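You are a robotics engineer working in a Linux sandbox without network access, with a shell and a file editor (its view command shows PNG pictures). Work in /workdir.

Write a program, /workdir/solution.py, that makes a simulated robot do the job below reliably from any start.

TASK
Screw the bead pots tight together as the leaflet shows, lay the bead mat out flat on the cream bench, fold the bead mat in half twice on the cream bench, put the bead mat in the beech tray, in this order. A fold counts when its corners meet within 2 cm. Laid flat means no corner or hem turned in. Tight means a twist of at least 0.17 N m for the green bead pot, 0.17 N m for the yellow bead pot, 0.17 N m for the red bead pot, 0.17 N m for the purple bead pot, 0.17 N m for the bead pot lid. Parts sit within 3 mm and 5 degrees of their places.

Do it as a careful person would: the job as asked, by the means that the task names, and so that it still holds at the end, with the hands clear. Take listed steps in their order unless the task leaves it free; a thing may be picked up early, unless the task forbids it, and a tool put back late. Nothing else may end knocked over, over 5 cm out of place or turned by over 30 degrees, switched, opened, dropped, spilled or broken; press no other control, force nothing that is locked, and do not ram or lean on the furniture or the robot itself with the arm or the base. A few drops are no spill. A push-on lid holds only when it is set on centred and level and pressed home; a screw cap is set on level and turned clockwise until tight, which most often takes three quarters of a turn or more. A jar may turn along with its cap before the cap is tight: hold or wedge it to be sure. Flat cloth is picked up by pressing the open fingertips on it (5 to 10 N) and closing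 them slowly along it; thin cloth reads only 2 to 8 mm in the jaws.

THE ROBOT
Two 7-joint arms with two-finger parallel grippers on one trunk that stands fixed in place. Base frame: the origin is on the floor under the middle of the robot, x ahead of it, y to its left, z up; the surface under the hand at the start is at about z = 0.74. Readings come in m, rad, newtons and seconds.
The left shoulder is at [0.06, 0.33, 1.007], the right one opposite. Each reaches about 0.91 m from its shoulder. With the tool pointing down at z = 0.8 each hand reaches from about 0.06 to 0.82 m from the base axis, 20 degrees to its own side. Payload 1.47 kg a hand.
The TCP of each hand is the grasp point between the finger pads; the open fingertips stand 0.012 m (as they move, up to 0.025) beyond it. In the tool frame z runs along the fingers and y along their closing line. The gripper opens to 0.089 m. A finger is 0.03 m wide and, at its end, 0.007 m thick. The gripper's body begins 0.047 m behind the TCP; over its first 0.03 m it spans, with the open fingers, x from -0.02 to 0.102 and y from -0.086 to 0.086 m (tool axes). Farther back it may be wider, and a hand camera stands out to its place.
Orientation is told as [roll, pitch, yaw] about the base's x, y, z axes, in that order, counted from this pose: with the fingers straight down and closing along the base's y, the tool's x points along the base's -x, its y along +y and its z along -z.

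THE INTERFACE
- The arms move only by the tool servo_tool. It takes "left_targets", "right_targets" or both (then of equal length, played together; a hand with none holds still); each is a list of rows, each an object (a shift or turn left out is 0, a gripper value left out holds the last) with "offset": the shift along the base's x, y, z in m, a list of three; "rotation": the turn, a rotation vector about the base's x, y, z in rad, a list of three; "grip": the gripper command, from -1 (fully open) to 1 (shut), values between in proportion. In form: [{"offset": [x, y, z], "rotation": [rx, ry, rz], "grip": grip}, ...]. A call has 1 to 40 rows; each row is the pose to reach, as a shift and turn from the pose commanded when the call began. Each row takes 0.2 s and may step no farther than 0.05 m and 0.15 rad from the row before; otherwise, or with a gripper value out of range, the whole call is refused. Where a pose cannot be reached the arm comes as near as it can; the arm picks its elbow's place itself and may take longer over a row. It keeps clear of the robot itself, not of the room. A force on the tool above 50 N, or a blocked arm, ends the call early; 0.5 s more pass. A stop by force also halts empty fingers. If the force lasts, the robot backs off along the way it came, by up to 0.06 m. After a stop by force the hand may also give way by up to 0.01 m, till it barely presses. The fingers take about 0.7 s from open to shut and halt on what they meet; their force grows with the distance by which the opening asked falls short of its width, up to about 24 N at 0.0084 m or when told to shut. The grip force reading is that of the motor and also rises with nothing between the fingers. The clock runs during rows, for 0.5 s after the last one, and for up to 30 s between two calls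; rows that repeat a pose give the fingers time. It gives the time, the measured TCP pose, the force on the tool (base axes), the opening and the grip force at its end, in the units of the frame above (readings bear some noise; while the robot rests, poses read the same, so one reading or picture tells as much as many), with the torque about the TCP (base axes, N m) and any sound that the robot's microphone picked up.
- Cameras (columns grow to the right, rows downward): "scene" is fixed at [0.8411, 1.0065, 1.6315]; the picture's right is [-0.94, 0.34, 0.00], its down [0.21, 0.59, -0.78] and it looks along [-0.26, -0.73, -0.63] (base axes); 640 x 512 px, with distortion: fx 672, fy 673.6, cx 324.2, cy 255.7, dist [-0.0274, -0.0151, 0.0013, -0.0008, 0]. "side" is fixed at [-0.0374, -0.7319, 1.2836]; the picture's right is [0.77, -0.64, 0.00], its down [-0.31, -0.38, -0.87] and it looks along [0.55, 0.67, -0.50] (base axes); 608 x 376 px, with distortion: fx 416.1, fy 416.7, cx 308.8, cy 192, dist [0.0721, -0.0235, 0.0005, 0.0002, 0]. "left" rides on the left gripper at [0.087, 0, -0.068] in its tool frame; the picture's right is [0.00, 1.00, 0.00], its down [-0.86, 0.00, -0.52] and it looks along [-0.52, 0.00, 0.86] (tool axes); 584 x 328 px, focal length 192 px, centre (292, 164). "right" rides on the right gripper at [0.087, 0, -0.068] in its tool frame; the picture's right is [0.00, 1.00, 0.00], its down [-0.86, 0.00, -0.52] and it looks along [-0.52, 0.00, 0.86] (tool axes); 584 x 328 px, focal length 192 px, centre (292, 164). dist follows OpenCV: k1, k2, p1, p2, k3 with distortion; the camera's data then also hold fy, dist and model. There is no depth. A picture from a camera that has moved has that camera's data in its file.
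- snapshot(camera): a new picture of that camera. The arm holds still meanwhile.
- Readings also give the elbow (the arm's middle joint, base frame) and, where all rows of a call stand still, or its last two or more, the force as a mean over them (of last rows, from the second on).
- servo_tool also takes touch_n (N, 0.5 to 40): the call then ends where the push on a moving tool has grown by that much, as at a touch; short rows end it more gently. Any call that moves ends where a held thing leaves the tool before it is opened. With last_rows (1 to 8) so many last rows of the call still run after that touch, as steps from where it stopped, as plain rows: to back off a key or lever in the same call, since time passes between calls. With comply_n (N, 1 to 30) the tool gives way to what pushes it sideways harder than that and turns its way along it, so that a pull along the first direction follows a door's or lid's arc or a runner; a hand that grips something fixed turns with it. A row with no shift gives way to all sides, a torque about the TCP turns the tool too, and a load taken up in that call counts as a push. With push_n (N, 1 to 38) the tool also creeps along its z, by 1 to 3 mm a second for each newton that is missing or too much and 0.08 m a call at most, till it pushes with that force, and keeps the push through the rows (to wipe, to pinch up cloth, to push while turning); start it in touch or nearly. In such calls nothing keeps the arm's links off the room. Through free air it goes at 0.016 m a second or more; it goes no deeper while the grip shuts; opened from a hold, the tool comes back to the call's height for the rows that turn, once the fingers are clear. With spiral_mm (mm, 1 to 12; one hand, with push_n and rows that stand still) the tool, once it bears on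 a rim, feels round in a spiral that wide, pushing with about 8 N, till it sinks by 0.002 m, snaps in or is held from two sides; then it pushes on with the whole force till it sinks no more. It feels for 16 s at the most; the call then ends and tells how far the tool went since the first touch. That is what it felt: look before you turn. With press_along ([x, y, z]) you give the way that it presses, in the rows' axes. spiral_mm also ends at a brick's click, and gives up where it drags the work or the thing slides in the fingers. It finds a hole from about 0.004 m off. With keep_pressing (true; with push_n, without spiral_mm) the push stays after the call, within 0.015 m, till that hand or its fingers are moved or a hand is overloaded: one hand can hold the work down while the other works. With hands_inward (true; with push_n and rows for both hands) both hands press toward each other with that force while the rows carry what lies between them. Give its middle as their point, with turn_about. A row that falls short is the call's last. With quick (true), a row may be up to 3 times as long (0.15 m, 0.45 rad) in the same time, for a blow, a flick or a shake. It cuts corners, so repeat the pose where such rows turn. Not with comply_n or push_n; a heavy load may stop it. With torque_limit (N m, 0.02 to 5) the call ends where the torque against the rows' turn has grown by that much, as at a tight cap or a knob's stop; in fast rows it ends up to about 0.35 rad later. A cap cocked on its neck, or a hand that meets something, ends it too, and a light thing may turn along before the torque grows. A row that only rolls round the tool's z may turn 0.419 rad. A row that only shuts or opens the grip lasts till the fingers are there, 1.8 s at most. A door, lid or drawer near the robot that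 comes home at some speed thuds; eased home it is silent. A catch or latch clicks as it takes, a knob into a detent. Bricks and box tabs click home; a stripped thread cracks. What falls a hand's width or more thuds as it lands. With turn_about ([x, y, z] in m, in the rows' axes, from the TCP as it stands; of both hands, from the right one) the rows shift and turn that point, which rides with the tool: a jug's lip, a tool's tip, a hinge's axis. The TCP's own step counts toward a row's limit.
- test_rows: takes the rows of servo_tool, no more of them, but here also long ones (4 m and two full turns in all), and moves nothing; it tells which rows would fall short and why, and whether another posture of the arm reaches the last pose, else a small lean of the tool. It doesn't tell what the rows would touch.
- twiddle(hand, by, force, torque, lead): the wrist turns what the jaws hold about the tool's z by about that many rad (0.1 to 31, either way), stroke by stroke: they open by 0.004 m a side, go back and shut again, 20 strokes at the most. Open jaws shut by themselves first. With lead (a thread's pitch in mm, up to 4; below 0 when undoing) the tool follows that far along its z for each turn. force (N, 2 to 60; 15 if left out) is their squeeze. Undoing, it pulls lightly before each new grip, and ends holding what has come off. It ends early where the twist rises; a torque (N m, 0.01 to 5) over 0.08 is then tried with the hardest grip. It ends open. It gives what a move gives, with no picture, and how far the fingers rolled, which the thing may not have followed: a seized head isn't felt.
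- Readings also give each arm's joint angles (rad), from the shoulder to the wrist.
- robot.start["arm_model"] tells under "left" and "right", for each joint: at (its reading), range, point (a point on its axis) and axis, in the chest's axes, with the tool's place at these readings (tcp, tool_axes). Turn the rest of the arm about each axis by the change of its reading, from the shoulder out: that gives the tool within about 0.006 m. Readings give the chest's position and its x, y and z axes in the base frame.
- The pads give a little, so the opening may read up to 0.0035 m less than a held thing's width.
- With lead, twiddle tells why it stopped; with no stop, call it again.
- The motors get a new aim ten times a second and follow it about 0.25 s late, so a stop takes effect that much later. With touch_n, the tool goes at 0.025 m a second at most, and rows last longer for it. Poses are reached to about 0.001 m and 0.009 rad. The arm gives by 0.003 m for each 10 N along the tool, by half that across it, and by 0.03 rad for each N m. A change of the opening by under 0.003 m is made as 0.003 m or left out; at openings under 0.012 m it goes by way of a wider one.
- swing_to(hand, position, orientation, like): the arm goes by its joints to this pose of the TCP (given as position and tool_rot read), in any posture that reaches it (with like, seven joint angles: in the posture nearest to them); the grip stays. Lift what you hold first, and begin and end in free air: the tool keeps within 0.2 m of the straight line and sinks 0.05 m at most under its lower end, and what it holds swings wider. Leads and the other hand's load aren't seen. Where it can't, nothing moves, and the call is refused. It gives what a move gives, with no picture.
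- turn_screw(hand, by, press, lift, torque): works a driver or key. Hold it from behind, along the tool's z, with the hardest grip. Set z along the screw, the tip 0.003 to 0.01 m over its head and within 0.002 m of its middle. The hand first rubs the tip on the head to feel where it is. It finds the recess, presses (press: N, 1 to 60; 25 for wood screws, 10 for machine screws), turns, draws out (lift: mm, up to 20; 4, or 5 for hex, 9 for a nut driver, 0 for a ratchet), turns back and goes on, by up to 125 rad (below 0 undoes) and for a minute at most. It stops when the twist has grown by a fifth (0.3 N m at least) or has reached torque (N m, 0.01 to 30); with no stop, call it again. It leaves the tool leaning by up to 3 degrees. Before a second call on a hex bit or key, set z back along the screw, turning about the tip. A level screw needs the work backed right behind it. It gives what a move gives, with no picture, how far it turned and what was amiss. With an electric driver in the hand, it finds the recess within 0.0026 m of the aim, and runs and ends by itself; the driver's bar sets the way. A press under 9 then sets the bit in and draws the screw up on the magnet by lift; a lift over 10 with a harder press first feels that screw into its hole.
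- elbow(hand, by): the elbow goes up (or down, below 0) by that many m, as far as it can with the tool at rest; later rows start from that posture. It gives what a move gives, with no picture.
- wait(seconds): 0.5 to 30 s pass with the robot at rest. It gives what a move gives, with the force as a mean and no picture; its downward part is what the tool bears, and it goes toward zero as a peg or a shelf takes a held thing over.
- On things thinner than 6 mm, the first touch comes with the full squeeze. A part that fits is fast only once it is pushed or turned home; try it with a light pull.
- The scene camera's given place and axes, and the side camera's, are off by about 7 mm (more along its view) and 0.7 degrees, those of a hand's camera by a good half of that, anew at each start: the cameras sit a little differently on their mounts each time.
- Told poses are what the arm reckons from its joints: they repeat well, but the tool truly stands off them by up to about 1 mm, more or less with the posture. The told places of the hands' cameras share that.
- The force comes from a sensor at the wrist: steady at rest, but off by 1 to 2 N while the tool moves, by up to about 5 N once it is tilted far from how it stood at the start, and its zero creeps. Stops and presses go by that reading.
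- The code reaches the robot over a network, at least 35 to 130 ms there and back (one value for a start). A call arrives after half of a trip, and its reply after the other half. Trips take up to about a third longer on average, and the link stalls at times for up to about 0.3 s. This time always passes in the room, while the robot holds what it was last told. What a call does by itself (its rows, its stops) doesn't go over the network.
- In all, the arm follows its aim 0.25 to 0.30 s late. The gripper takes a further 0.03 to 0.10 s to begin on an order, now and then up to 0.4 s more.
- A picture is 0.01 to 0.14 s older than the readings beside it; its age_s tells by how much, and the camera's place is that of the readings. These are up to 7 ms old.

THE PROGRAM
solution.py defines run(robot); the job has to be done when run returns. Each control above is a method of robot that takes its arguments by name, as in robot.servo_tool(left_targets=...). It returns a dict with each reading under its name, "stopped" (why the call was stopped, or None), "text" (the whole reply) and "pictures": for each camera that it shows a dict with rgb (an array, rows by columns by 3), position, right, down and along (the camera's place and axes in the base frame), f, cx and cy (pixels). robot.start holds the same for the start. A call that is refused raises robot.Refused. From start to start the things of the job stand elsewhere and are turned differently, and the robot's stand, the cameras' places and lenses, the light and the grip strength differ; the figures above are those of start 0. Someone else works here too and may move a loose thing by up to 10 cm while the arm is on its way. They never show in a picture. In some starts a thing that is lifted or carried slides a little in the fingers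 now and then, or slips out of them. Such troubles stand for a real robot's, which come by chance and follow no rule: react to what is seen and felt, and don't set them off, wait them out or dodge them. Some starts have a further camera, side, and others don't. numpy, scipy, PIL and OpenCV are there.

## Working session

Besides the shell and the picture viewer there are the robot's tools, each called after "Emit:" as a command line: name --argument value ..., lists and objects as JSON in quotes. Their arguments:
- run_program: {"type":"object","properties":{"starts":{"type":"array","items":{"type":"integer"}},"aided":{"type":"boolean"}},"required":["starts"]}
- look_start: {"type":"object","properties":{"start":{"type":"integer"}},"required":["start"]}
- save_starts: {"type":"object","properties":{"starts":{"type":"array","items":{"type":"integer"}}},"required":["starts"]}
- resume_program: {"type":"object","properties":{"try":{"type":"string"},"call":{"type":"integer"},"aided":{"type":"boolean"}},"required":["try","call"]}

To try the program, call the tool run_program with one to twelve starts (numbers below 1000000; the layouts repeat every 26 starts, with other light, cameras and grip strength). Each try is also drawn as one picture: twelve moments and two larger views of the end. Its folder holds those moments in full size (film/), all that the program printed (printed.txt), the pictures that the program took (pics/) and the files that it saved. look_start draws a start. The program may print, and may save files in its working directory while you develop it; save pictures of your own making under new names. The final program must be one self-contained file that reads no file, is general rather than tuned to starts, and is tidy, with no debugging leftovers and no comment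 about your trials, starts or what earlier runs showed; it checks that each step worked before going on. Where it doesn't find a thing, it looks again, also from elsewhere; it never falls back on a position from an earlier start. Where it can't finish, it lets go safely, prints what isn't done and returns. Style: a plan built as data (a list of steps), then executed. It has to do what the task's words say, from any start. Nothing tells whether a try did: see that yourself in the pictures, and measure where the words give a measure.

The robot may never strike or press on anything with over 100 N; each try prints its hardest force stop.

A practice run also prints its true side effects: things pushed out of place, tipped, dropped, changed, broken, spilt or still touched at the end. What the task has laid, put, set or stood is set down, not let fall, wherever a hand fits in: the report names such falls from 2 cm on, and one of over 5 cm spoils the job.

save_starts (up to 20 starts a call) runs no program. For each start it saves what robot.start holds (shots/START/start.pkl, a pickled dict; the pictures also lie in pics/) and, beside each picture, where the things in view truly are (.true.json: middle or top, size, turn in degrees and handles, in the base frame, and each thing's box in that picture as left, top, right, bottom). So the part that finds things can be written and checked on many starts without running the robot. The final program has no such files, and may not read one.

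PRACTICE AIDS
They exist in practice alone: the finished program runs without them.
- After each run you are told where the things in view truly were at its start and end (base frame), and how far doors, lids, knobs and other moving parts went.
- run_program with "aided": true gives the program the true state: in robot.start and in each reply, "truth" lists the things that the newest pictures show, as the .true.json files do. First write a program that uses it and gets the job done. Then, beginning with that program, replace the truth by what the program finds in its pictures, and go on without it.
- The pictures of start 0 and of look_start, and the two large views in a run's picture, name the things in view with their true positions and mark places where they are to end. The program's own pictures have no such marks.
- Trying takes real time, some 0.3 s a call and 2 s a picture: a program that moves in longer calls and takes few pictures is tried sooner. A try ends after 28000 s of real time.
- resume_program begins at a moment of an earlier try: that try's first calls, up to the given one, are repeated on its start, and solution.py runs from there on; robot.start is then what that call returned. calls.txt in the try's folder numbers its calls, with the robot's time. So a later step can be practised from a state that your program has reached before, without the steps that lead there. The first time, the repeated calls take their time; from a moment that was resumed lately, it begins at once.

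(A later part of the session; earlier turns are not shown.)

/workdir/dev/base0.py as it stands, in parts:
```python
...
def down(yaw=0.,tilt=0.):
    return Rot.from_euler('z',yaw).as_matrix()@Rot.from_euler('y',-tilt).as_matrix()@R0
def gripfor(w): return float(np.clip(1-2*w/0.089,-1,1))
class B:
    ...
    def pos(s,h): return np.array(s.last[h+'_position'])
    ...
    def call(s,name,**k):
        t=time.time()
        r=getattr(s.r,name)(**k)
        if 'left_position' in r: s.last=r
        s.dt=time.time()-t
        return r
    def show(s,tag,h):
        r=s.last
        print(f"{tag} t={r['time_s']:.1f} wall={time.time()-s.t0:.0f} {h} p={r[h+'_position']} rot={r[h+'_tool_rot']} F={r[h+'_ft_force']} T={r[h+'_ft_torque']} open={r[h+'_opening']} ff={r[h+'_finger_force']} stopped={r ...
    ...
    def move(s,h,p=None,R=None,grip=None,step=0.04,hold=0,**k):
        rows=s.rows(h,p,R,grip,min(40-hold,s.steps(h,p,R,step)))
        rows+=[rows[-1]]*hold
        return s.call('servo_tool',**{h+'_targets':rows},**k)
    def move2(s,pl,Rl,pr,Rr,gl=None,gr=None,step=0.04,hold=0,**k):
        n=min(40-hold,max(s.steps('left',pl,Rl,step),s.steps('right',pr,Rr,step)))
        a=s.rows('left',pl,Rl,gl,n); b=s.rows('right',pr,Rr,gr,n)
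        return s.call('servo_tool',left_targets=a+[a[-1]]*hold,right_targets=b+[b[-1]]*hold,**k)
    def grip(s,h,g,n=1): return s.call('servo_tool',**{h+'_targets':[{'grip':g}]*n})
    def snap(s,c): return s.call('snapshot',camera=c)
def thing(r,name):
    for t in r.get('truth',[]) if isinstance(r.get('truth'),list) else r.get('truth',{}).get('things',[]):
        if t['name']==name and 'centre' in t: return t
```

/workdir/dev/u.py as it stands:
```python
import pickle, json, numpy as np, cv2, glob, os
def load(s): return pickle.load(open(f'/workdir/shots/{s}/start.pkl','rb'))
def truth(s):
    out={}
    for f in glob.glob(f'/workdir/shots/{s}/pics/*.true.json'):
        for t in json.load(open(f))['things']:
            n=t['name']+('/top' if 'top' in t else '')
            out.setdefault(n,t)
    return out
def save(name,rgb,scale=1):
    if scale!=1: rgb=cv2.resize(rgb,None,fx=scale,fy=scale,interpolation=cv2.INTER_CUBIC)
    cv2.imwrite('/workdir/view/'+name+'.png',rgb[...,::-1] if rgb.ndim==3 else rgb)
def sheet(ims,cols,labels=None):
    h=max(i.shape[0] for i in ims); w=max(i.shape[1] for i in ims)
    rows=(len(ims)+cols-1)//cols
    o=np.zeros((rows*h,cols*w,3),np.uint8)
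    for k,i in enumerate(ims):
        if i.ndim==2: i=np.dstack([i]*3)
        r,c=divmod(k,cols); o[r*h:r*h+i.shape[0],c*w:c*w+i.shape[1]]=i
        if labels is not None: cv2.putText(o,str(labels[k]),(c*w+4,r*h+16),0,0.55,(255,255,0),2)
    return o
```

```bash
cd /workdir/runs/003_start5; ls . pics film | head -80; head -c 6000 printed.txt; head -20 calls.txt
```

```text
.:
calls.txt
film
film.png
pics
printed.txt
solution.py

film:
00_0s.png
01_6s.png
02_8s.png
03_12s.png
04_14s.png
05_15s.png
06_18s.png
07_20s.png
08_21s.png
09_23s.png
10_24s.png
11_28s.png

pics:
000_left.json
000_left.png
000_right.json
000_right.png
000_scene.json
000_scene.png
000_side.json
000_side.png
002_right.json
002_right.png
004_right.json
004_right.png
006_right.json
006_right.png
009_right.json
009_right.png
011_right.json
011_right.png
012_scene.json
012_scene.png
014_right.json
014_right.png
016_right.json
016_right.png
017_scene.json
017_scene.png
019_scene.json
019_scene.png
021_scene.json
021_scene.png
023_scene.json
023_scene.png
025_scene.json
025_scene.png
027_scene.json
027_scene.png
029_scene.json
029_scene.png
031_scene.json
031_scene.png
033_scene.json
033_scene.png
036_right.json
036_right.png
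/workdir/runs/003_start5 <class 'list'>
over t=2.2 wall=1 right p=[0.5777, -0.0856, 0.8698] rot=[0.0, 0.002, 0.002] F=[0.3, 0.0, -0.4] T=[0.0, 0.04, 0.0] open=0.0887 ff=0.1 stopped=None pics=[]
time_s: 2.2
left_position: [0.3496, 0.3499, 1.0]
left_tool_rot: [-0.003, 0.0, 0.0]
left_ft_force: [0.0, -0.2, 0.3]
left_ft_torque: [0.02, 0.01, 0.0]
left_opening: 0.0887
left_finger_force: 0.1
left_joint angles: [0.941, -0.944, -0.723, 2.475, -0.565, 1.484, -2.623]
left_elbow: [-0.0381, 0.524, 1.2112]
right_position: [0.5777, -0.0856, 0.8698]
right_tool_rot: [0.0, 0.002, 0.002]
right_ft_force: [0.3, 0.0, -0.4]
right_ft_torque: [0.0, 0.04, 0.0]
right_opening: 0.0887
right_finger_force: 0.1
right_joint angles: [0.969, 0.522, -0.627, 1.733, 0.356, 1.004, -2.932]
right_elbow: [0.189, -0.197, 1.24]
left joints allow a turn about the tool's z of: [1.222, -6.283]
right joints allow a turn about the tool's z of: [6.283, -0.175]
chest position: [0.0, 0.0, 1.0069]
chest axes: [[1.0, 0.0002, 0.0], [-0.0002, 1.0, 0.0], [0.0, 0.0, 1.0]]
['stopped', 'text', 'time_s', 'left_position', 'left_tool_rot', 'left_ft_force', 'left_ft_torque', 'left_opening', 'left_finger_force', 'left_joint angles', 'left_elbow', 'right_position', 'right_tool_rot', 'right_ft_force', 'right_ft_torque', 'right_opening', 'right_finger_force', 'right_joint angles', 'right_elbow', "left joints allow a turn about the tool's z of", "right joints allow a turn about the tool's z of", 'chest position', 'chest axes', 'truth', 'pictures']
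taken ['stopped', 'text', 'taken', 'truth', 'pictures'] 0.4613370895385742
low t=3.3 wall=2 right p=[0.5789, -0.0864, 0.8102] rot=[0.001, 0.002, 0.002] F=[0.2, 0.5, -0.1] T=[-0.08, 0.03, 0.01] open=0.0701 ff=0.2 stopped=None pics=[]
at t=4.6 wall=4 right p=[0.5777, -0.0858, 0.7679] rot=[0.001, 0.0, 0.002] F=[0.2, 0.1, -0.3] T=[-0.02, 0.03, 0.0] open=0.0701 ff=0.1 stopped=None pics=[]
shut t=6.4 wall=6 right p=[0.5772, -0.0859, 0.7678] rot=[-0.004, -0.005, -0.007] F=[-0.4, 0.7, 0.2] T=[-0.1, -0.03, 0.0] open=0.0499 ff=22.4 stopped=None pics=[]
up t=8.0 wall=7 right p=[0.5786, -0.0857, 0.8207] rot=[0.002, 0.004, 0.002] F=[-0.2, 0.4, 0.0] T=[-0.06, -0.03, 0.0] open=0.0155 ff=3.4 stopped=stopped in row 3 (right hand): the held thing left the tool; the commanded pose is now the measured one pics=[]
over blue t=10.7 wall=10 right p=[0.6273, 0.1166, 0.8198] rot=[0.004, 0.002, 0.0] F=[-0.2, 0.4, 0.6] T=[-0.06, -0.02, 0.0] open=0.0 ff=17.3 stopped=None pics=[]
touch t=11.8 wall=11 right p=[0.6263, 0.1179, 0.8165] rot=[0.004, 0.004, 0.0] F=[0.1, 0.0, -0.2] T=[0.0, 0.03, 0.0] open=0.0 ff=17.5 stopped=None pics=[]
[{'name': 'blue bead pot', 'centre': [0.638, 0.153, 0.756], 'size': [0.05, 0.05, 0.031], 'yaw': -109.0, 'tilt': 0, 'foot_top_z': [0.74, 0.771]}, {'name': 'green bead pot', 'centre': [0.577, -0.104, 0.756], 'size': [0.05, 0.05, 0.031], 'yaw': -153.0, 'tilt': 0, 'foot_top_z': [0.74, 0.771]}, {'name': 'yellow bead pot', 'centre': [0.689, 0.062, 0.756], 'size': [0.05, 0.05, 0.031], 'yaw': -84.0, 'tilt': 0, 'foot_top_z': [0.74, 0.771]}, {'name': 'red bead pot', 'centre': [0.68, -0.05, 0.756], 'size': [0.05, 0.05, 0.031], 'yaw': 56.0, 'tilt': 0, 'foot_top_z': [0.74, 0.771]}, {'name': 'purple bead pot', 'centre': [0.627, -0.207, 0.756], 'size': [0.05, 0.05, 0.031], 'yaw': 16.0, 'tilt':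 0, 'foot_top_z': [0.74, 0.771]}, {'name': 'bead pot lid', 'centre': [0.676, 0.235, 0.747], 'size': [0.05, 0.05, 0.013], 'yaw': -96.0, 'tilt': 0, 'foot_top_z': [0.74, 0.753]}, {'name': 'bead mat', 'centre': [0.501, 0.263, 0.758], 'corners': [[0.492, 0.143, 0.757], [0.575, 0.198, 0.758], [0.501, 0.386, 0.759], [0.454, 0.355, 0.741]], 'top_z': 0.794, 'own_corners': [[0.486, 0.387, 0.765], [0.543, 0.294, 0.741], [0.506, 0.221, 0.778], [0.516, 0.294, 0.783]], 'lies_open': 0.24}, {'name': 'cream bench', 'top': [0.687, -0.04, 0.74], 'size': [1.22, 0.6], 'yaw': -90.0}, {'name': 'beech tray', 'top': [0.54, -0.404, 0.745], 'size': [0.22, 0.25], 'yaw': -82.0}, {'name': 'bead pot leaflet', 'centre': [0.863, -0.074, 0.873], 'size': [0.42, 0.193, 0.265], 'yaw': -95.0, 'tilt': 0, 'foot_top_z': [0.74, 1.005]}]
turn t=13.5 wall=13 right p=[0.6267, 0.1179, 0.7926] rot=[0.0, 0.0, -0.602] F=[-0.1, 0.1, 0.1] T=[-0.01, 0.0, 0.01] open=0.0 ff=17.9 stopped=None pics=[]
['time_s: 13.5'] [0.754, 1.288, -0.319, 0.524, 0.312, 1.356, -1.946]
[('gre', [0.577, -0.104, 0.756], -153.0, 0), ('blu', [0.638, 0.153, 0.756], -109.0, 0)]
turn t=15.0 wall=15 right p=[0.6279, 0.1212, 0.7815] rot=[0.016, 0.007, -1.203] F=[-1.3, 0.5, 10.7] T=[0.13, -0.05, 0.05] open=0.0 ff=17.3 stopped=None pics=[]
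['time_s: 15.0'] [0.782, 1.276, -0.367, 0.592, 0.367, 1.293, -1.367]
[('gre', [0.577, -0.104, 0.756], -153.0, 0), ('blu', [0.649, 0.153, 0.756], -126.0, 1)]
turn t=16.4 wall=17 right p=[0.6264, 0.1152, 0.7646] rot=[-0.007, -0.002, -1.536] F=[0.1, -0.1, 1.2] T=[-0.12, -0.06, -0.01] open=0.0 ff=17.3 stopped=stopped in row 4 (right hand): the force on the tool passed its limit at 50 N (the readings are from after the stop); the commanded pose is now the measured one pics=[]
['time_s: 16.4'] [0.777, 1.316, -0.387, 0.562, 0.391, 1.309, -1.04]
[('gre', [0.577, -0.104, 0.756], -153.0, 0), ('blu', [0.658, 0.151, 0.756], -139.0, 0)]
turn t=18.1 wall=19 right p=[0.6299, 0.1157, 0.7644] rot=[0.007, 0.007, -2.136] F=[3.0, -2.2, 14.8] T=[-0.24, 0.05, 0.08] open=0.0 ff=18.0 stopped=None pics=[]
['time_s: 18.1'] [0.794, 1.316, -0.438, 0.579, 0.438, 1.29, -0.456]
[('gre', [0.577, -0.104, 0.756], -153.0, 0), ('blu', [0.658, 0.151, 0.756], -139.0, 0)]
turn t=19.6 wall=20 right p=[0.6319, 0.1126, 0.7646] rot=[0.005, 0.011, -2.733] F=[5.4, -5.8, 15.7] T=[-0.25, 0.12, 0.13] open=0.0 ff=17.0 stopped=None pics=[]
['time_s: 19.6'] [0.808, 1.314, -0.489, 0.595, 0.485, 1.288, 0.124]
[('gre', [0.577, -0.104, 0.756], -153.0, 0), ('blu', [0.658, 0.151, 0.756], -139.0, 0)]
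turn t=21.1 wall=22 right p=[0.6306, 0.1122, 0.7645] rot=[-0.003, 0.005, 2.946] F=[1.8, -8.2, 15.7] T=[-0.14, 0.17, 0.12] open=0.0 ff=18.0 stopped=1 2.2 s servo_tool
2 2.2 s snapshot
3 3.3 s servo_tool
4 3.4 s snapshot
5 4.6 s servo_tool
6 4.7 s snapshot
7 6.4 s servo_tool
8 6.5 s snapshot
9 8.0 s servo_tool
10 8.1 s snapshot
11 8.2 s snapshot
12 10.7 s servo_tool
13 10.8 s snapshot
14 11.8 s servo_tool
15 11.9 s snapshot
16 12.0 s snapshot
17 13.5 s servo_tool
18 13.6 s snapshot
19 15.0 s servo_tool
20 15.1 s snapshot
```

View /workdir/runs/003_start5/film.png

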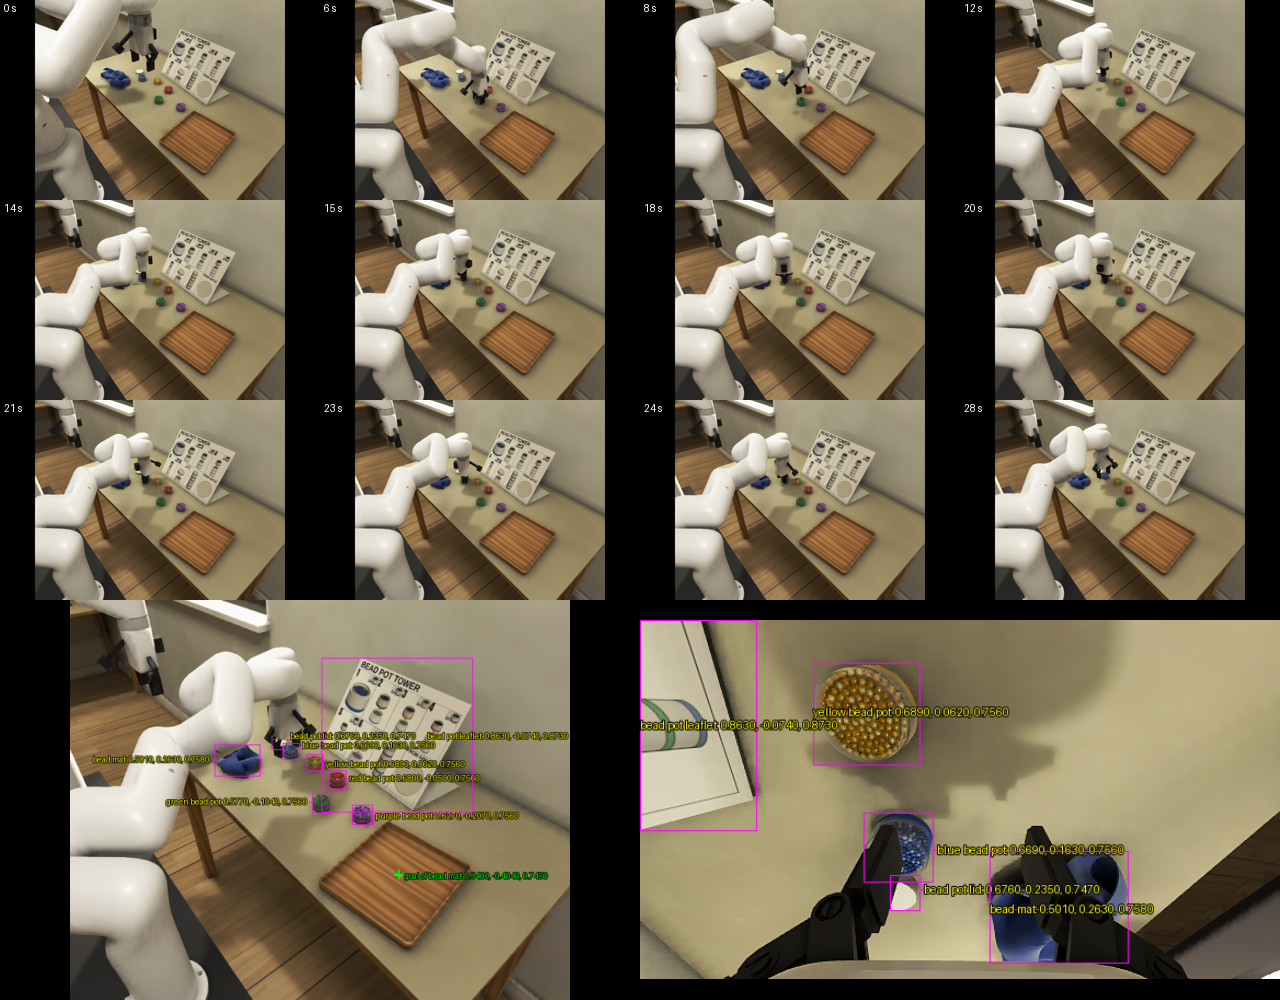

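```bash
cd /workdir/dev; cat > sh.py <<'E'
import sys
from u import *
# usage: sh.py run cols scale name...   -> view/s.png
run=sys.argv[1]; cols=int(sys.argv[2]); sc=float(sys.argv[3])
d=glob.glob(f'/workdir/runs/{run}*')[0]
fs=[]
for a in sys.argv[4:]: fs+=sorted(glob.glob(f'{d}/{a}.png')) or sorted(glob.glob(f'{d}/pics/{a}*.png'))
ims=[cv2.resize(cv2.imread(f)[...,::-1],None,fx=sc,fy=sc,interpolation=cv2.INTER_CUBIC if sc>1 else cv2.INTER_AREA) for f in fs]
save('s',sheet(ims,cols,[os.path.basename(f)[:-4] for f in fs]))
E
python3 sh.py 003 2 1.5 002 004 006 009 011
```

```text
(no output)
```

View /workdir/view/s.png

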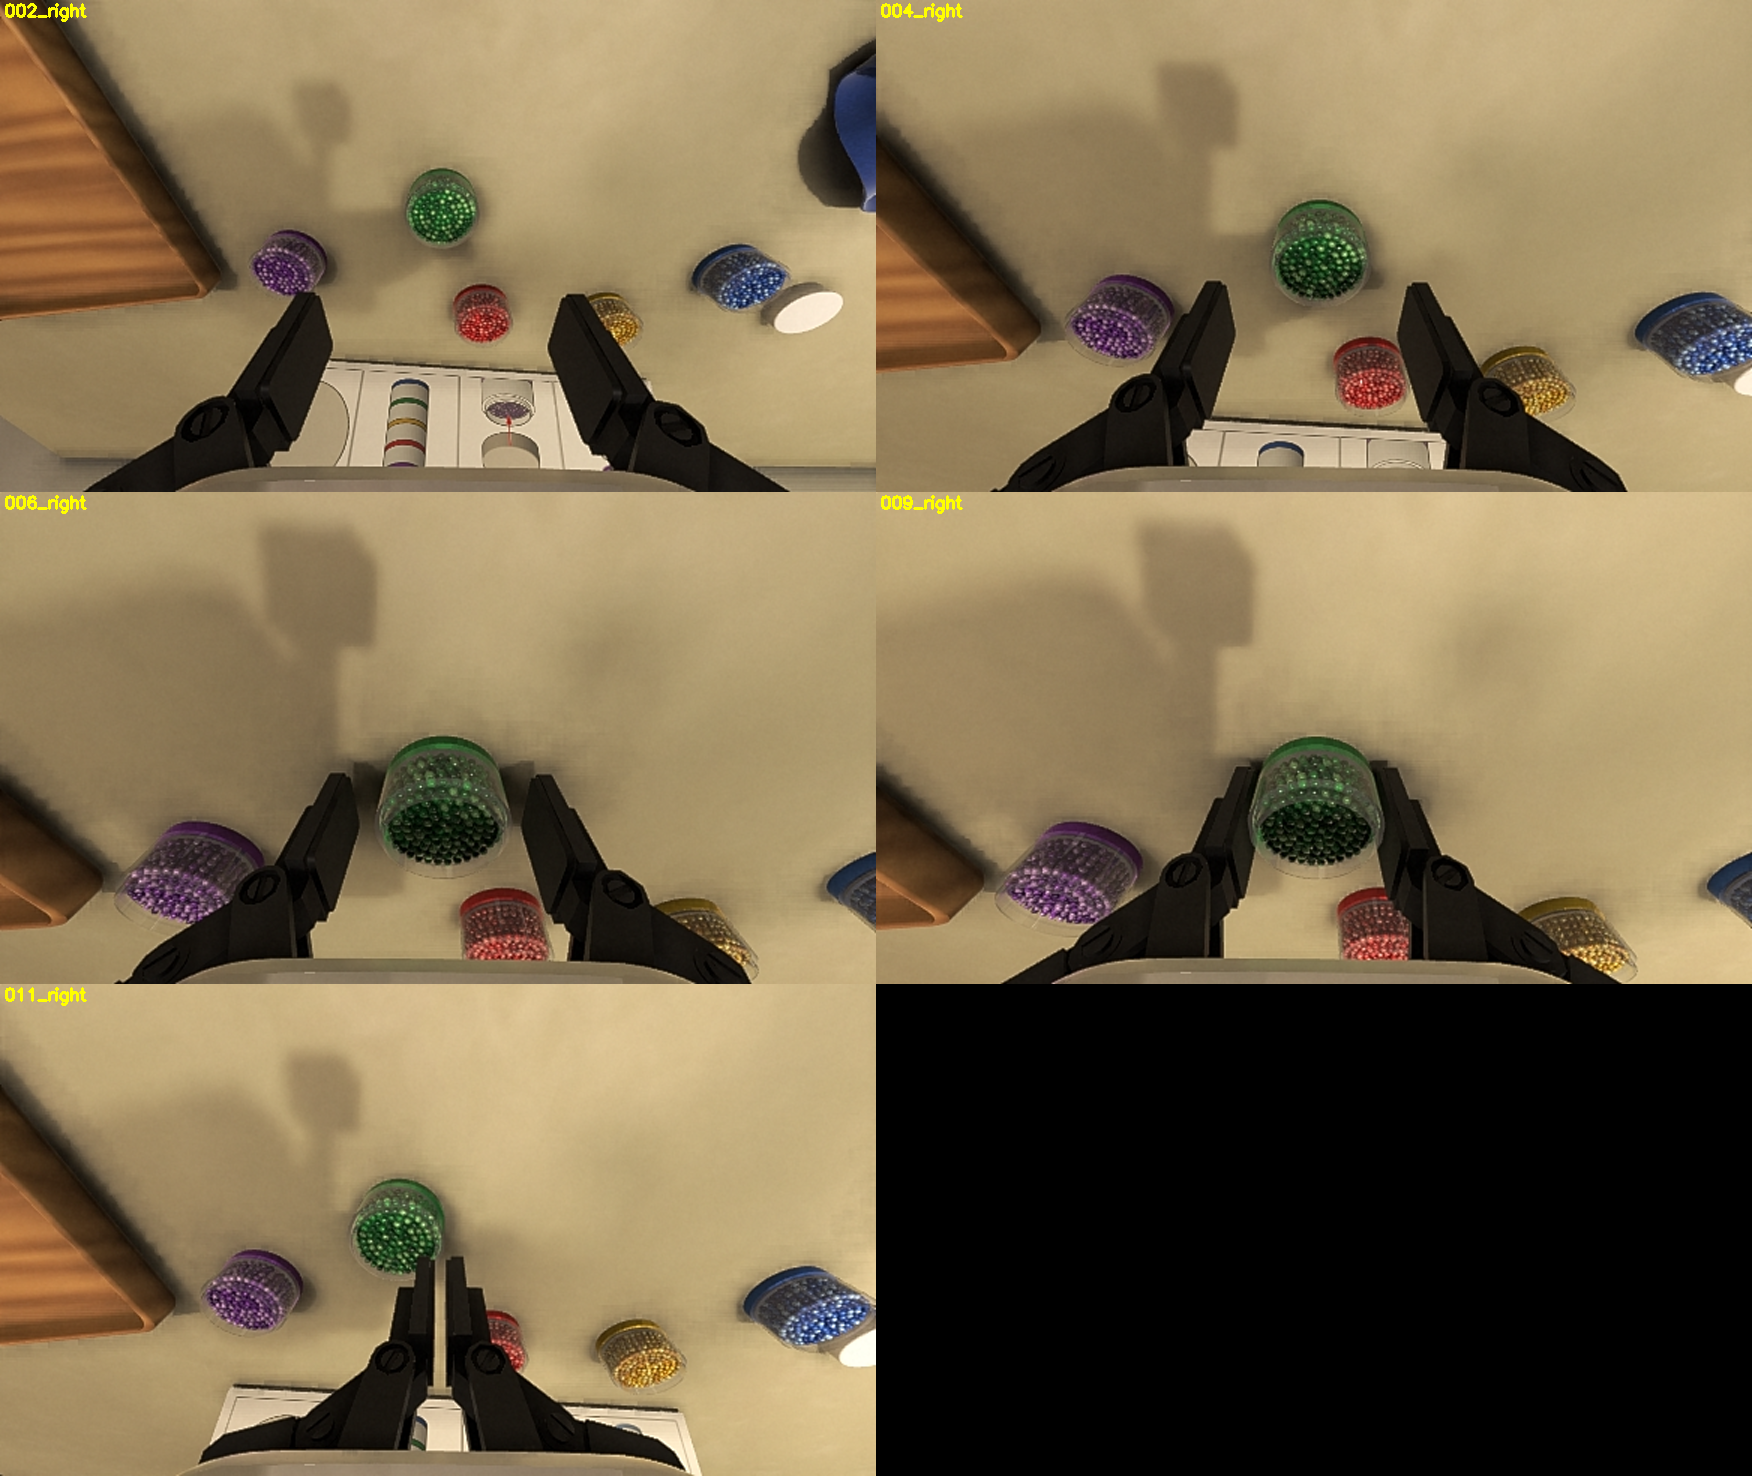

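```bash
cd /workdir; cat > solution.py <<'E'
import sys, os
exec(open('/workdir/dev/base0.py').read())
def tr(b,*names):
    r=b.snap('scene'); r2=b.snap('right')
    out=[]
    for n in names:
        t=thing(r,n) or thing(r2,n)
        out.append(t and (t['name'][:4],t['centre'],t['yaw'],t['tilt'],t['foot_top_z']))
    print('   ',out)
    return out
def run(robot):
    b=B(robot)
    G=np.array(thing(robot.start,'green bead pot')['centre']); Bl=np.array(thing(robot.start,'blue bead pot')['centre'])
    h='right'
    N=('green bead pot','blue bead pot')
    for k in range(3):
        b.move2([.35,.35,1.0],None,[G[0],G[1],.83],down(0),gr=gripfor(.07)); b.show('over',h)
        b.move(h,[G[0],G[1],.772],down(0),step=.02,hold=2); b.show('at',h)
        b.grip(h,1.0); b.show('shut',h)
        b.move(h,[G[0],G[1],.82],down(0),step=.02); b.show('up',h)
        t=tr(b,*N); G=np.array(t[0][1])
        if b.last['right_opening']>.04: break
    b.move(h,[Bl[0],Bl[1],.82],down(0),step=.03,hold=2); b.show('over blue',h); 
    b.move(h,[Bl[0],Bl[1],.81],down(0),step=.03,hold=2); b.show('over blue',h); tr(b,*N)
    b.move(h,[Bl[0],Bl[1],.785],down(0),step=.003,touch_n=4); b.show('touch',h); tr(b,*N)
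    for k in range(9):
        rows=[{'rotation':[0,0,-.15*i]} for i in range(1,5)]
        b.call('servo_tool',right_targets=rows,push_n=15,torque_limit=.3); b.show('turn',h)
        tr(b,*N)
    print(b.last['text'])
    b.grip(h,gripfor(.07)); b.move(h,b.pos(h)+[0,0,.06]); tr(b,*N)
E
```

```text
(no output)
```

Emit:
run_program --starts '[11]' --aided true

```text
start 11: the program ran to its end; ended at 28 s after 44 calls; force stops 0; side effects: none; picture: runs/004_start11/film.png
truly, at the start (base frame, m): blue bead pot middle [0.634, -0.041, 0.756], turned 82.0 degrees; green bead pot middle [0.413, -0.046, 0.756], turned -60.0 degrees; yellow bead pot middle [0.555, 0.132, 0.756], turned -67.0 degrees; red bead pot middle [0.584, 0.042, 0.756], turned 88.0 degrees; purple bead pot middle [0.526, -0.113, 0.756], turned 71.0 degrees; bead pot lid middle [0.619, 0.237, 0.747], turned -8.0 degrees; bead mat middle [0.47, 0.307, 0.758], its own corners [[0.419, 0.42, 0.754], [0.502, 0.33, 0.75], [0.48, 0.265, 0.771], [0.494, 0.382, 0.741]], 26% lying open; cream bench top [0.587, -0.04, 0.74], turned -90.0 degrees; beech tray top [0.48, -0.381, 0.745], turned -86.0 degrees; beech tray middle [0.48, -0.381, 0.752], turned -86.0 degrees; bead pot leaflet middle [0.781, -0.04, 0.873], turned -90.0 degrees
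truly, at the end (base frame, m): blue bead pot middle [0.638, -0.04, 0.756], turned 78.0 degrees; green bead pot middle [0.638, -0.04, 0.782], turned -10.0 degrees; yellow bead pot middle [0.555, 0.132, 0.756], turned -67.0 degrees; red bead pot middle [0.584, 0.042, 0.756], turned 88.0 degrees; purple bead pot middle [0.526, -0.113, 0.756], turned 71.0 degrees; bead pot lid middle [0.619, 0.237, 0.747], turned -8.0 degrees; bead mat middle [0.47, 0.307, 0.758], its own corners [[0.419, 0.42, 0.754], [0.502, 0.33, 0.75], [0.48, 0.265, 0.771], [0.494, 0.382, 0.741]], 26% lying open; cream bench top [0.587, -0.04, 0.74], turned -90.0 degrees; beech tray top [0.48, -0.381, 0.745], turned -86.0 degrees; bead pot leaflet middle [0.781, -0.04, 0.873], turned -90.0 degrees; beech tray middle [0.48, -0.381, 0.752], turned -86.0 degrees
3] open=0.0496 ff=28.1 stopped=None pics=[]
    [('gree', [0.638, -0.041, 0.783], 162.0, 0, [0.768, 0.799]), ('blue', [0.638, -0.041, 0.755], 78.0, 0, [0.74, 0.771])]
turn t=19.9 wall=27 right p=[0.6385, -0.0408, 0.7992] rot=[0.002, 0.016, -2.999] F=[1.1, -0.1, 15.0] T=[-0.08, 0.11, 0.04] open=0.0496 ff=27.9 stopped=None pics=[]
    [('gree', [0.638, -0.041, 0.783], 128.0, 0, [0.768, 0.799]), ('blue', [0.638, -0.041, 0.755], 78.0, 0, [0.74, 0.771])]
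turn t=21.4 wall=31 right p=[0.6385, -0.0415, 0.7985] rot=[0.0, 0.012, 2.686] F=[0.8, -1.1, 14.1] T=[-0.27, 0.02, 0.04] open=0.0496 ff=28.2 stopped=None pics=[]
    [('gree', [0.638, -0.041, 0.783], 93.0, 0, [0.767, 0.798]), ('blue', [0.638, -0.041, 0.755], 78.0, 0, [0.74, 0.771])]
turn t=22.8 wall=35 right p=[0.638, -0.0418, 0.7983] rot=[-0.005, 0.009, 2.084] F=[1.1, -1.2, 14.3] T=[-0.27, 0.23, 0.03] open=0.0496 ff=27.9 stopped=None pics=[]
    [('gree', [0.638, -0.041, 0.783], 59.0, 0, [0.767, 0.798]), ('blue', [0.638, -0.041, 0.756], 78.0, 0, [0.74, 0.771])]
turn t=24.3 wall=39 right p=[0.6372, -0.0423, 0.798] rot=[-0.007, 0.0, 1.484] F=[0.2, -1.2, 14.8] T=[-0.05, 0.35, 0.03] open=0.0496 ff=27.9 stopped=None pics=[]
    [('gree', [0.638, -0.041, 0.782], 24.0, 0, [0.767, 0.798]), ('blue', [0.638, -0.041, 0.756], 78.0, 0, [0.74, 0.771])]
turn t=25.8 wall=42 right p=[0.637, -0.0419, 0.7976] rot=[-0.004, -0.004, 0.88] F=[-2.1, -1.8, 13.8] T=[0.04, 0.06, 0.03] open=0.0496 ff=27.6 stopped=None pics=[]
    [('gree', [0.638, -0.04, 0.782], -10.0, 0, [0.766, 0.798]), ('blue', [0.638, -0.04, 0.755], 78.0, 0, [0.74, 0.771])]
time_s: 25.8
left_position: [0.3495, 0.3496, 0.9998]
left_tool_rot: [0.0, -0.002, 0.0]
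left_ft_force: [0.2, 0.1, -0.1]
left_ft_torque: [-0.03, 0.03, 0.0]
left_opening: 0.0888
left_finger_force: 0.0
left_joint angles: [0.958, -0.956, -0.73, 2.475, -0.578, 1.492, -2.609]
left_elbow: [-0.036, 0.5279, 1.2078]
right_position: [0.637, -0.0419, 0.7976]
right_tool_rot: [-0.004, -0.004, 0.88]
right_ft_force: [-2.1, -1.8, 13.8]
right_ft_torque: [0.04, 0.06, 0.03]
right_opening: 0.0496
right_finger_force: 27.6
right_joint angles: [1.108, 1.1, -1.044, 1.346, 0.956, 1.223, 2.264]
right_elbow: [0.223, -0.1061, 1.1169]
right joints allow a turn about the tool's z of: [0.873, -6.109]
chest position: [-0.0004, 0.0001, 1.0072]
chest axes: [[1.0, 0.0, 0.0004], [0.0, 1.0, 0.0], [-0.0004, 0.0, 1.0]]
    [('gree', [0.638, -0.04, 0.782], -10.0, 0, [0.767, 0.798]), ('blue', [0.638, -0.04, 0.756], 78.0, 0, [0.74, 0.771])]
```

```bash
cd /workdir; cat runs/*start11/printed.txt | cut -c1-260 | head -40
```

```text
over t=2.0 wall=1 right p=[0.4137, -0.0464, 0.8296] rot=[-0.004, 0.002, -0.002] F=[0.3, 0.2, 0.0] T=[-0.03, 0.03, 0.0] open=0.07 ff=0.0 stopped=None pics=[]
at t=3.6 wall=2 right p=[0.4121, -0.0456, 0.772] rot=[0.007, 0.0, 0.0] F=[0.0, -0.1, 0.0] T=[0.01, 0.0, 0.01] open=0.07 ff=0.1 stopped=None pics=[]
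shut t=5.3 wall=3 right p=[0.4121, -0.0456, 0.7722] rot=[0.007, 0.0, 0.0] F=[-0.1, 0.2, 0.0] T=[-0.02, -0.01, 0.0] open=0.0496 ff=27.8 stopped=None pics=[]
up t=6.5 wall=5 right p=[0.4136, -0.0461, 0.8195] rot=[0.0, 0.002, 0.0] F=[-0.1, 0.2, -0.6] T=[-0.03, -0.01, 0.0] open=0.0496 ff=27.8 stopped=None pics=[]
    [('gree', [0.415, -0.046, 0.803], -61.0, 0, [0.787, 0.818]), ('blue', [0.634, -0.041, 0.756], 82.0, 0, [0.74, 0.771])]
over blue t=9.2 wall=9 right p=[0.6339, -0.0405, 0.8203] rot=[-0.002, -0.007, 0.002] F=[0.1, 0.1, -0.6] T=[-0.01, 0.02, 0.0] open=0.0496 ff=27.7 stopped=None pics=[]
over blue t=10.3 wall=9 right p=[0.6338, -0.0416, 0.8107] rot=[0.002, 0.002, 0.002] F=[0.3, -0.1, -0.5] T=[0.01, 0.03, 0.0] open=0.0496 ff=28.0 stopped=None pics=[]
    [('gree', [0.635, -0.041, 0.794], -60.0, 0, [0.778, 0.81]), ('blue', [0.634, -0.041, 0.756], 82.0, 0, [0.74, 0.771])]
touch t=12.2 wall=12 right p=[0.6347, -0.0405, 0.801] rot=[0.002, 0.002, 0.002] F=[0.0, -0.1, 0.3] T=[0.02, 0.01, -0.01] open=0.0496 ff=28.2 stopped=stopped in row 6 (right hand): the force on the tool changed by as much as was asked; the commanded pose now li
    [('gree', [0.636, -0.04, 0.785], -60.0, 0, [0.769, 0.8]), ('blue', [0.636, -0.04, 0.756], 82.0, 0, [0.74, 0.771])]
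turn t=13.7 wall=15 right p=[0.6363, -0.0401, 0.8006] rot=[0.005, -0.002, -0.595] F=[-2.9, -0.8, 14.4] T=[-0.01, 0.01, 0.02] open=0.0496 ff=27.2 stopped=None pics=[]
    [('gree', [0.638, -0.04, 0.784], -95.0, 0, [0.769, 0.8]), ('blue', [0.638, -0.04, 0.755], 79.0, 0, [0.74, 0.771])]
turn t=15.3 wall=18 right p=[0.6371, -0.0399, 0.8003] rot=[0.007, 0.002, -1.195] F=[0.5, 1.7, 13.0] T=[-0.2, 0.1, 0.03] open=0.0496 ff=27.8 stopped=None pics=[]
    [('gree', [0.638, -0.041, 0.784], -129.0, 0, [0.768, 0.8]), ('blue', [0.638, -0.04, 0.756], 79.0, 0, [0.74, 0.771])]
turn t=16.9 wall=21 right p=[0.6378, -0.0397, 0.7997] rot=[0.005, 0.011, -1.797] F=[-1.3, 0.6, 15.6] T=[0.05, 0.08, 0.02] open=0.0496 ff=27.8 stopped=None pics=[]
    [('gree', [0.638, -0.04, 0.784], -164.0, 0, [0.768, 0.799]), ('blue', [0.638, -0.04, 0.755], 79.0, 0, [0.74, 0.771])]
turn t=18.4 wall=24 right p=[0.6382, -0.0402, 0.7994] rot=[0.007, 0.012, -2.396] F=[1.3, -0.6, 15.0] T=[-0.03, 0.1, 0.03] open=0.0496 ff=28.1 stopped=None pics=[]
    [('gree', [0.638, -0.041, 0.783], 162.0, 0, [0.768, 0.799]), ('blue', [0.638, -0.041, 0.755], 78.0, 0, [0.74, 0.771])]
turn t=19.9 wall=27 right p=[0.6385, -0.0408, 0.7992] rot=[0.002, 0.016, -2.999] F=[1.1, -0.1, 15.0] T=[-0.08, 0.11, 0.04] open=0.0496 ff=27.9 stopped=None pics=[]
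    [('gree', [0.638, -0.041, 0.783], 128.0, 0, [0.768, 0.799]), ('blue', [0.638, -0.041, 0.755], 78.0, 0, [0.74, 0.771])]
turn t=21.4 wall=31 right p=[0.6385, -0.0415, 0.7985] rot=[0.0, 0.012, 2.686] F=[0.8, -1.1, 14.1] T=[-0.27, 0.02, 0.04] open=0.0496 ff=28.2 stopped=None pics=[]
    [('gree', [0.638, -0.041, 0.783], 93.0, 0, [0.767, 0.798]), ('blue', [0.638, -0.041, 0.755], 78.0, 0, [0.74, 0.771])]
turn t=22.8 wall=35 right p=[0.638, -0.0418, 0.7983] rot=[-0.005, 0.009, 2.084] F=[1.1, -1.2, 14.3] T=[-0.27, 0.23, 0.03] open=0.0496 ff=27.9 stopped=None pics=[]
    [('gree', [0.638, -0.041, 0.783], 59.0, 0, [0.767, 0.798]), ('blue', [0.638, -0.041, 0.756], 78.0, 0, [0.74, 0.771])]
turn t=24.3 wall=39 right p=[0.6372, -0.0423, 0.798] rot=[-0.007, 0.0, 1.484] F=[0.2, -1.2, 14.8] T=[-0.05, 0.35, 0.03] open=0.0496 ff=27.9 stopped=None pics=[]
    [('gree', [0.638, -0.041, 0.782], 24.0, 0, [0.767, 0.798]), ('blue', [0.638, -0.041, 0.756], 78.0, 0, [0.74, 0.771])]
turn t=25.8 wall=42 right p=[0.637, -0.0419, 0.7976] rot=[-0.004, -0.004, 0.88] F=[-2.1, -1.8, 13.8] T=[0.04, 0.06, 0.03] open=0.0496 ff=27.6 stopped=None pics=[]
    [('gree', [0.638, -0.04, 0.782], -10.0, 0, [0.766, 0.798]), ('blue', [0.638, -0.04, 0.755], 78.0, 0, [0.74, 0.771])]
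time_s: 25.8
left_position: [0.3495, 0.3496, 0.9998]
left_tool_rot: [0.0, -0.002, 0.0]
left_ft_force: [0.2, 0.1, -0.1]
left_ft_torque: [-0.03, 0.03, 0.0]
left_opening: 0.0888
left_finger_force: 0.0
left_joint angles: [0.958, -0.956, -0.73, 2.475, -0.578, 1.492, -2.609]
left_elbow: [-0.036, 0.5279, 1.2078]
right_position: [0.637, -0.0419, 0.7976]
right_tool_rot: [-0.004, -0.004, 0.88]
right_ft_force: [-2.1, -1.8, 13.8]
```

```bash
cd /workdir; tail -8 runs/004*/calls.txt; cat > solution.py <<'E'
import sys, os
exec(open('/workdir/dev/base0.py').read())
def tr(b,*names):
    r=b.snap('right')
    out=[]
    for n in names:
        t=thing(r,n) or thing(b.snap('scene'),n)
        out.append(t and (t['name'][:4],t['centre'],t['yaw'],t['tilt'],t['foot_top_z']))
    print('   ',out)
    return out
def run(robot):
    b=B(robot)
    h='right'
    N=('green bead pot','blue bead pot')
    b.show('start',h)
    b.grip(h,gripfor(.07)); b.show('open',h)
    rows=[{'rotation':[0,0,.4*i]} for i in range(1,9)]
    b.call('servo_tool',right_targets=rows); b.show('back',h)
    b.move(h,[.638,-.0405,.797],down(b.last['right_tool_rot'][2]),hold=2);b.show('back',h)
    b.grip(h,1.0); b.show('shut',h); tr(b,*N)
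    for k in range(12):
        rows=[{'rotation':[0,0,-.1*i]} for i in range(1,4)]
        b.call('servo_tool',right_targets=rows,push_n=20,torque_limit=.3); b.show('turn',h)
        tr(b,*N)
    print(b.last['text'])
    b.grip(h,gripfor(.07)); b.move(h,b.pos(h)+[0,0,.06]); tr(b,*N)
E
```

```text
37 24.4 s snapshot
38 25.8 s servo_tool
39 25.9 s snapshot
40 25.9 s snapshot
41 27.3 s servo_tool
42 28.3 s servo_tool
43 28.4 s snapshot
44 28.4 s snapshot
```

Emit:
resume_program --try "runs/004_start11" --call 38 --aided true

```text
start 11: the program ran to its end; ended at 50 s after 32 calls; force stops 0; side effects: none; picture: runs/005_start11/film.png
truly, at the start (base frame, m): blue bead pot middle [0.634, -0.041, 0.756], turned 82.0 degrees; green bead pot middle [0.413, -0.046, 0.756], turned -60.0 degrees; yellow bead pot middle [0.555, 0.132, 0.756], turned -67.0 degrees; red bead pot middle [0.584, 0.042, 0.756], turned 88.0 degrees; purple bead pot middle [0.526, -0.113, 0.756], turned 71.0 degrees; bead pot lid middle [0.619, 0.237, 0.747], turned -8.0 degrees; bead mat middle [0.47, 0.307, 0.758], its own corners [[0.419, 0.42, 0.754], [0.502, 0.33, 0.75], [0.48, 0.265, 0.771], [0.494, 0.382, 0.741]], 26% lying open; cream bench top [0.587, -0.04, 0.74], turned -90.0 degrees; beech tray top [0.48, -0.381, 0.745], turned -86.0 degrees; beech tray middle [0.48, -0.381, 0.752], turned -86.0 degrees; bead pot leaflet middle [0.781, -0.04, 0.873], turned -90.0 degrees
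truly, at the end (base frame, m): blue bead pot middle [0.642, -0.038, 0.756], turned -83.0 degrees; green bead pot middle [0.642, -0.038, 0.782], turned 146.0 degrees; yellow bead pot middle [0.555, 0.132, 0.756], turned -67.0 degrees; red bead pot middle [0.584, 0.042, 0.756], turned 88.0 degrees; purple bead pot middle [0.526, -0.113, 0.756], turned 71.0 degrees; bead pot lid middle [0.619, 0.237, 0.747], turned -8.0 degrees; bead mat middle [0.47, 0.307, 0.758], its own corners [[0.419, 0.42, 0.754], [0.502, 0.33, 0.75], [0.48, 0.265, 0.771], [0.494, 0.382, 0.741]], 26% lying open; cream bench top [0.587, -0.04, 0.74], turned -90.0 degrees; beech tray top [0.48, -0.381, 0.745], turned -86.0 degrees; bead pot leaflet middle [0.781, -0.04, 0.873], turned -90.0 degrees; beech tray middle [0.48, -0.381, 0.752], turned -86.0 degrees
ff=27.8 stopped=None pics=[]
    [('gree', [0.643, -0.04, 0.782], -129.0, 0, [0.766, 0.797]), ('blue', [0.643, -0.04, 0.755], 1.0, 0, [0.74, 0.771])]
turn t=42.5 wall=22 right p=[0.6418, -0.0404, 0.7931] rot=[-0.012, 0.002, 1.688] F=[-2.7, -2.2, 18.1] T=[-0.09, 0.17, 0.12] open=0.0496 ff=27.5 stopped=None pics=[]
    [('gree', [0.642, -0.04, 0.782], -146.0, 0, [0.766, 0.797]), ('blue', [0.642, -0.04, 0.755], -16.0, 0, [0.74, 0.771])]
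turn t=43.8 wall=24 right p=[0.6419, -0.0401, 0.7929] rot=[-0.012, -0.007, 1.391] F=[0.1, -1.2, 18.4] T=[-0.09, 0.19, 0.15] open=0.0496 ff=28.4 stopped=None pics=[]
    [('gree', [0.642, -0.039, 0.782], -163.0, 0, [0.766, 0.797]), ('blue', [0.642, -0.039, 0.755], -33.0, 0, [0.74, 0.771])]
turn t=45.0 wall=26 right p=[0.6426, -0.0394, 0.7929] rot=[-0.008, -0.011, 1.089] F=[-1.0, -1.2, 19.5] T=[-0.03, 0.21, 0.17] open=0.0496 ff=27.8 stopped=None pics=[]
    [('gree', [0.643, -0.039, 0.782], -180.0, 0, [0.766, 0.797]), ('blue', [0.643, -0.039, 0.755], -50.0, 0, [0.74, 0.771])]
turn t=46.2 wall=28 right p=[0.6421, -0.0394, 0.7929] rot=[-0.007, -0.014, 0.793] F=[-0.9, -1.3, 19.2] T=[0.03, 0.19, 0.16] open=0.0496 ff=27.7 stopped=None pics=[]
    [('gree', [0.643, -0.039, 0.782], 163.0, 0, [0.766, 0.797]), ('blue', [0.643, -0.039, 0.755], -66.0, 0, [0.74, 0.771])]
turn t=47.5 wall=30 right p=[0.6418, -0.039, 0.7927] rot=[-0.003, -0.019, 0.492] F=[0.7, 0.3, 17.8] T=[0.02, 0.1, 0.13] open=0.0496 ff=27.9 stopped=None pics=[]
    [('gree', [0.642, -0.038, 0.782], 146.0, 0, [0.766, 0.797]), ('blue', [0.642, -0.038, 0.755], -83.0, 0, [0.74, 0.771])]
time_s: 47.5
left_position: [0.3494, 0.3497, 0.9998]
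left_tool_rot: [0.0, -0.002, 0.0]
left_ft_force: [0.0, 0.4, 0.0]
left_ft_torque: [-0.06, 0.0, 0.0]
left_opening: 0.0888
left_finger_force: 0.0
left_joint angles: [0.958, -0.956, -0.73, 2.475, -0.578, 1.492, -2.609]
left_elbow: [-0.036, 0.527, 1.208]
right_position: [0.6418, -0.039, 0.7927]
right_tool_rot: [-0.003, -0.019, 0.492]
right_ft_force: [0.7, 0.3, 17.8]
right_ft_torque: [0.02, 0.1, 0.13]
right_opening: 0.0496
right_finger_force: 27.9
right_joint angles: [1.079, 1.08, -0.983, 1.337, 0.915, 1.176, 2.67]
right_elbow: [0.2272, -0.111, 1.119]
right joints allow a turn about the tool's z of: [0.349, -6.283]
chest position: [-0.0004, 0.0001, 1.0072]
chest axes: [[1.0, 0.0, 0.0004], [0.0, 1.0, 0.0], [-0.0004, 0.0, 1.0]]
    [('gree', [0.642, -0.038, 0.782], 146.0, 0, [0.766, 0.797]), ('blue', [0.642, -0.038, 0.756], -83.0, 0, [0.74, 0.771])]
```

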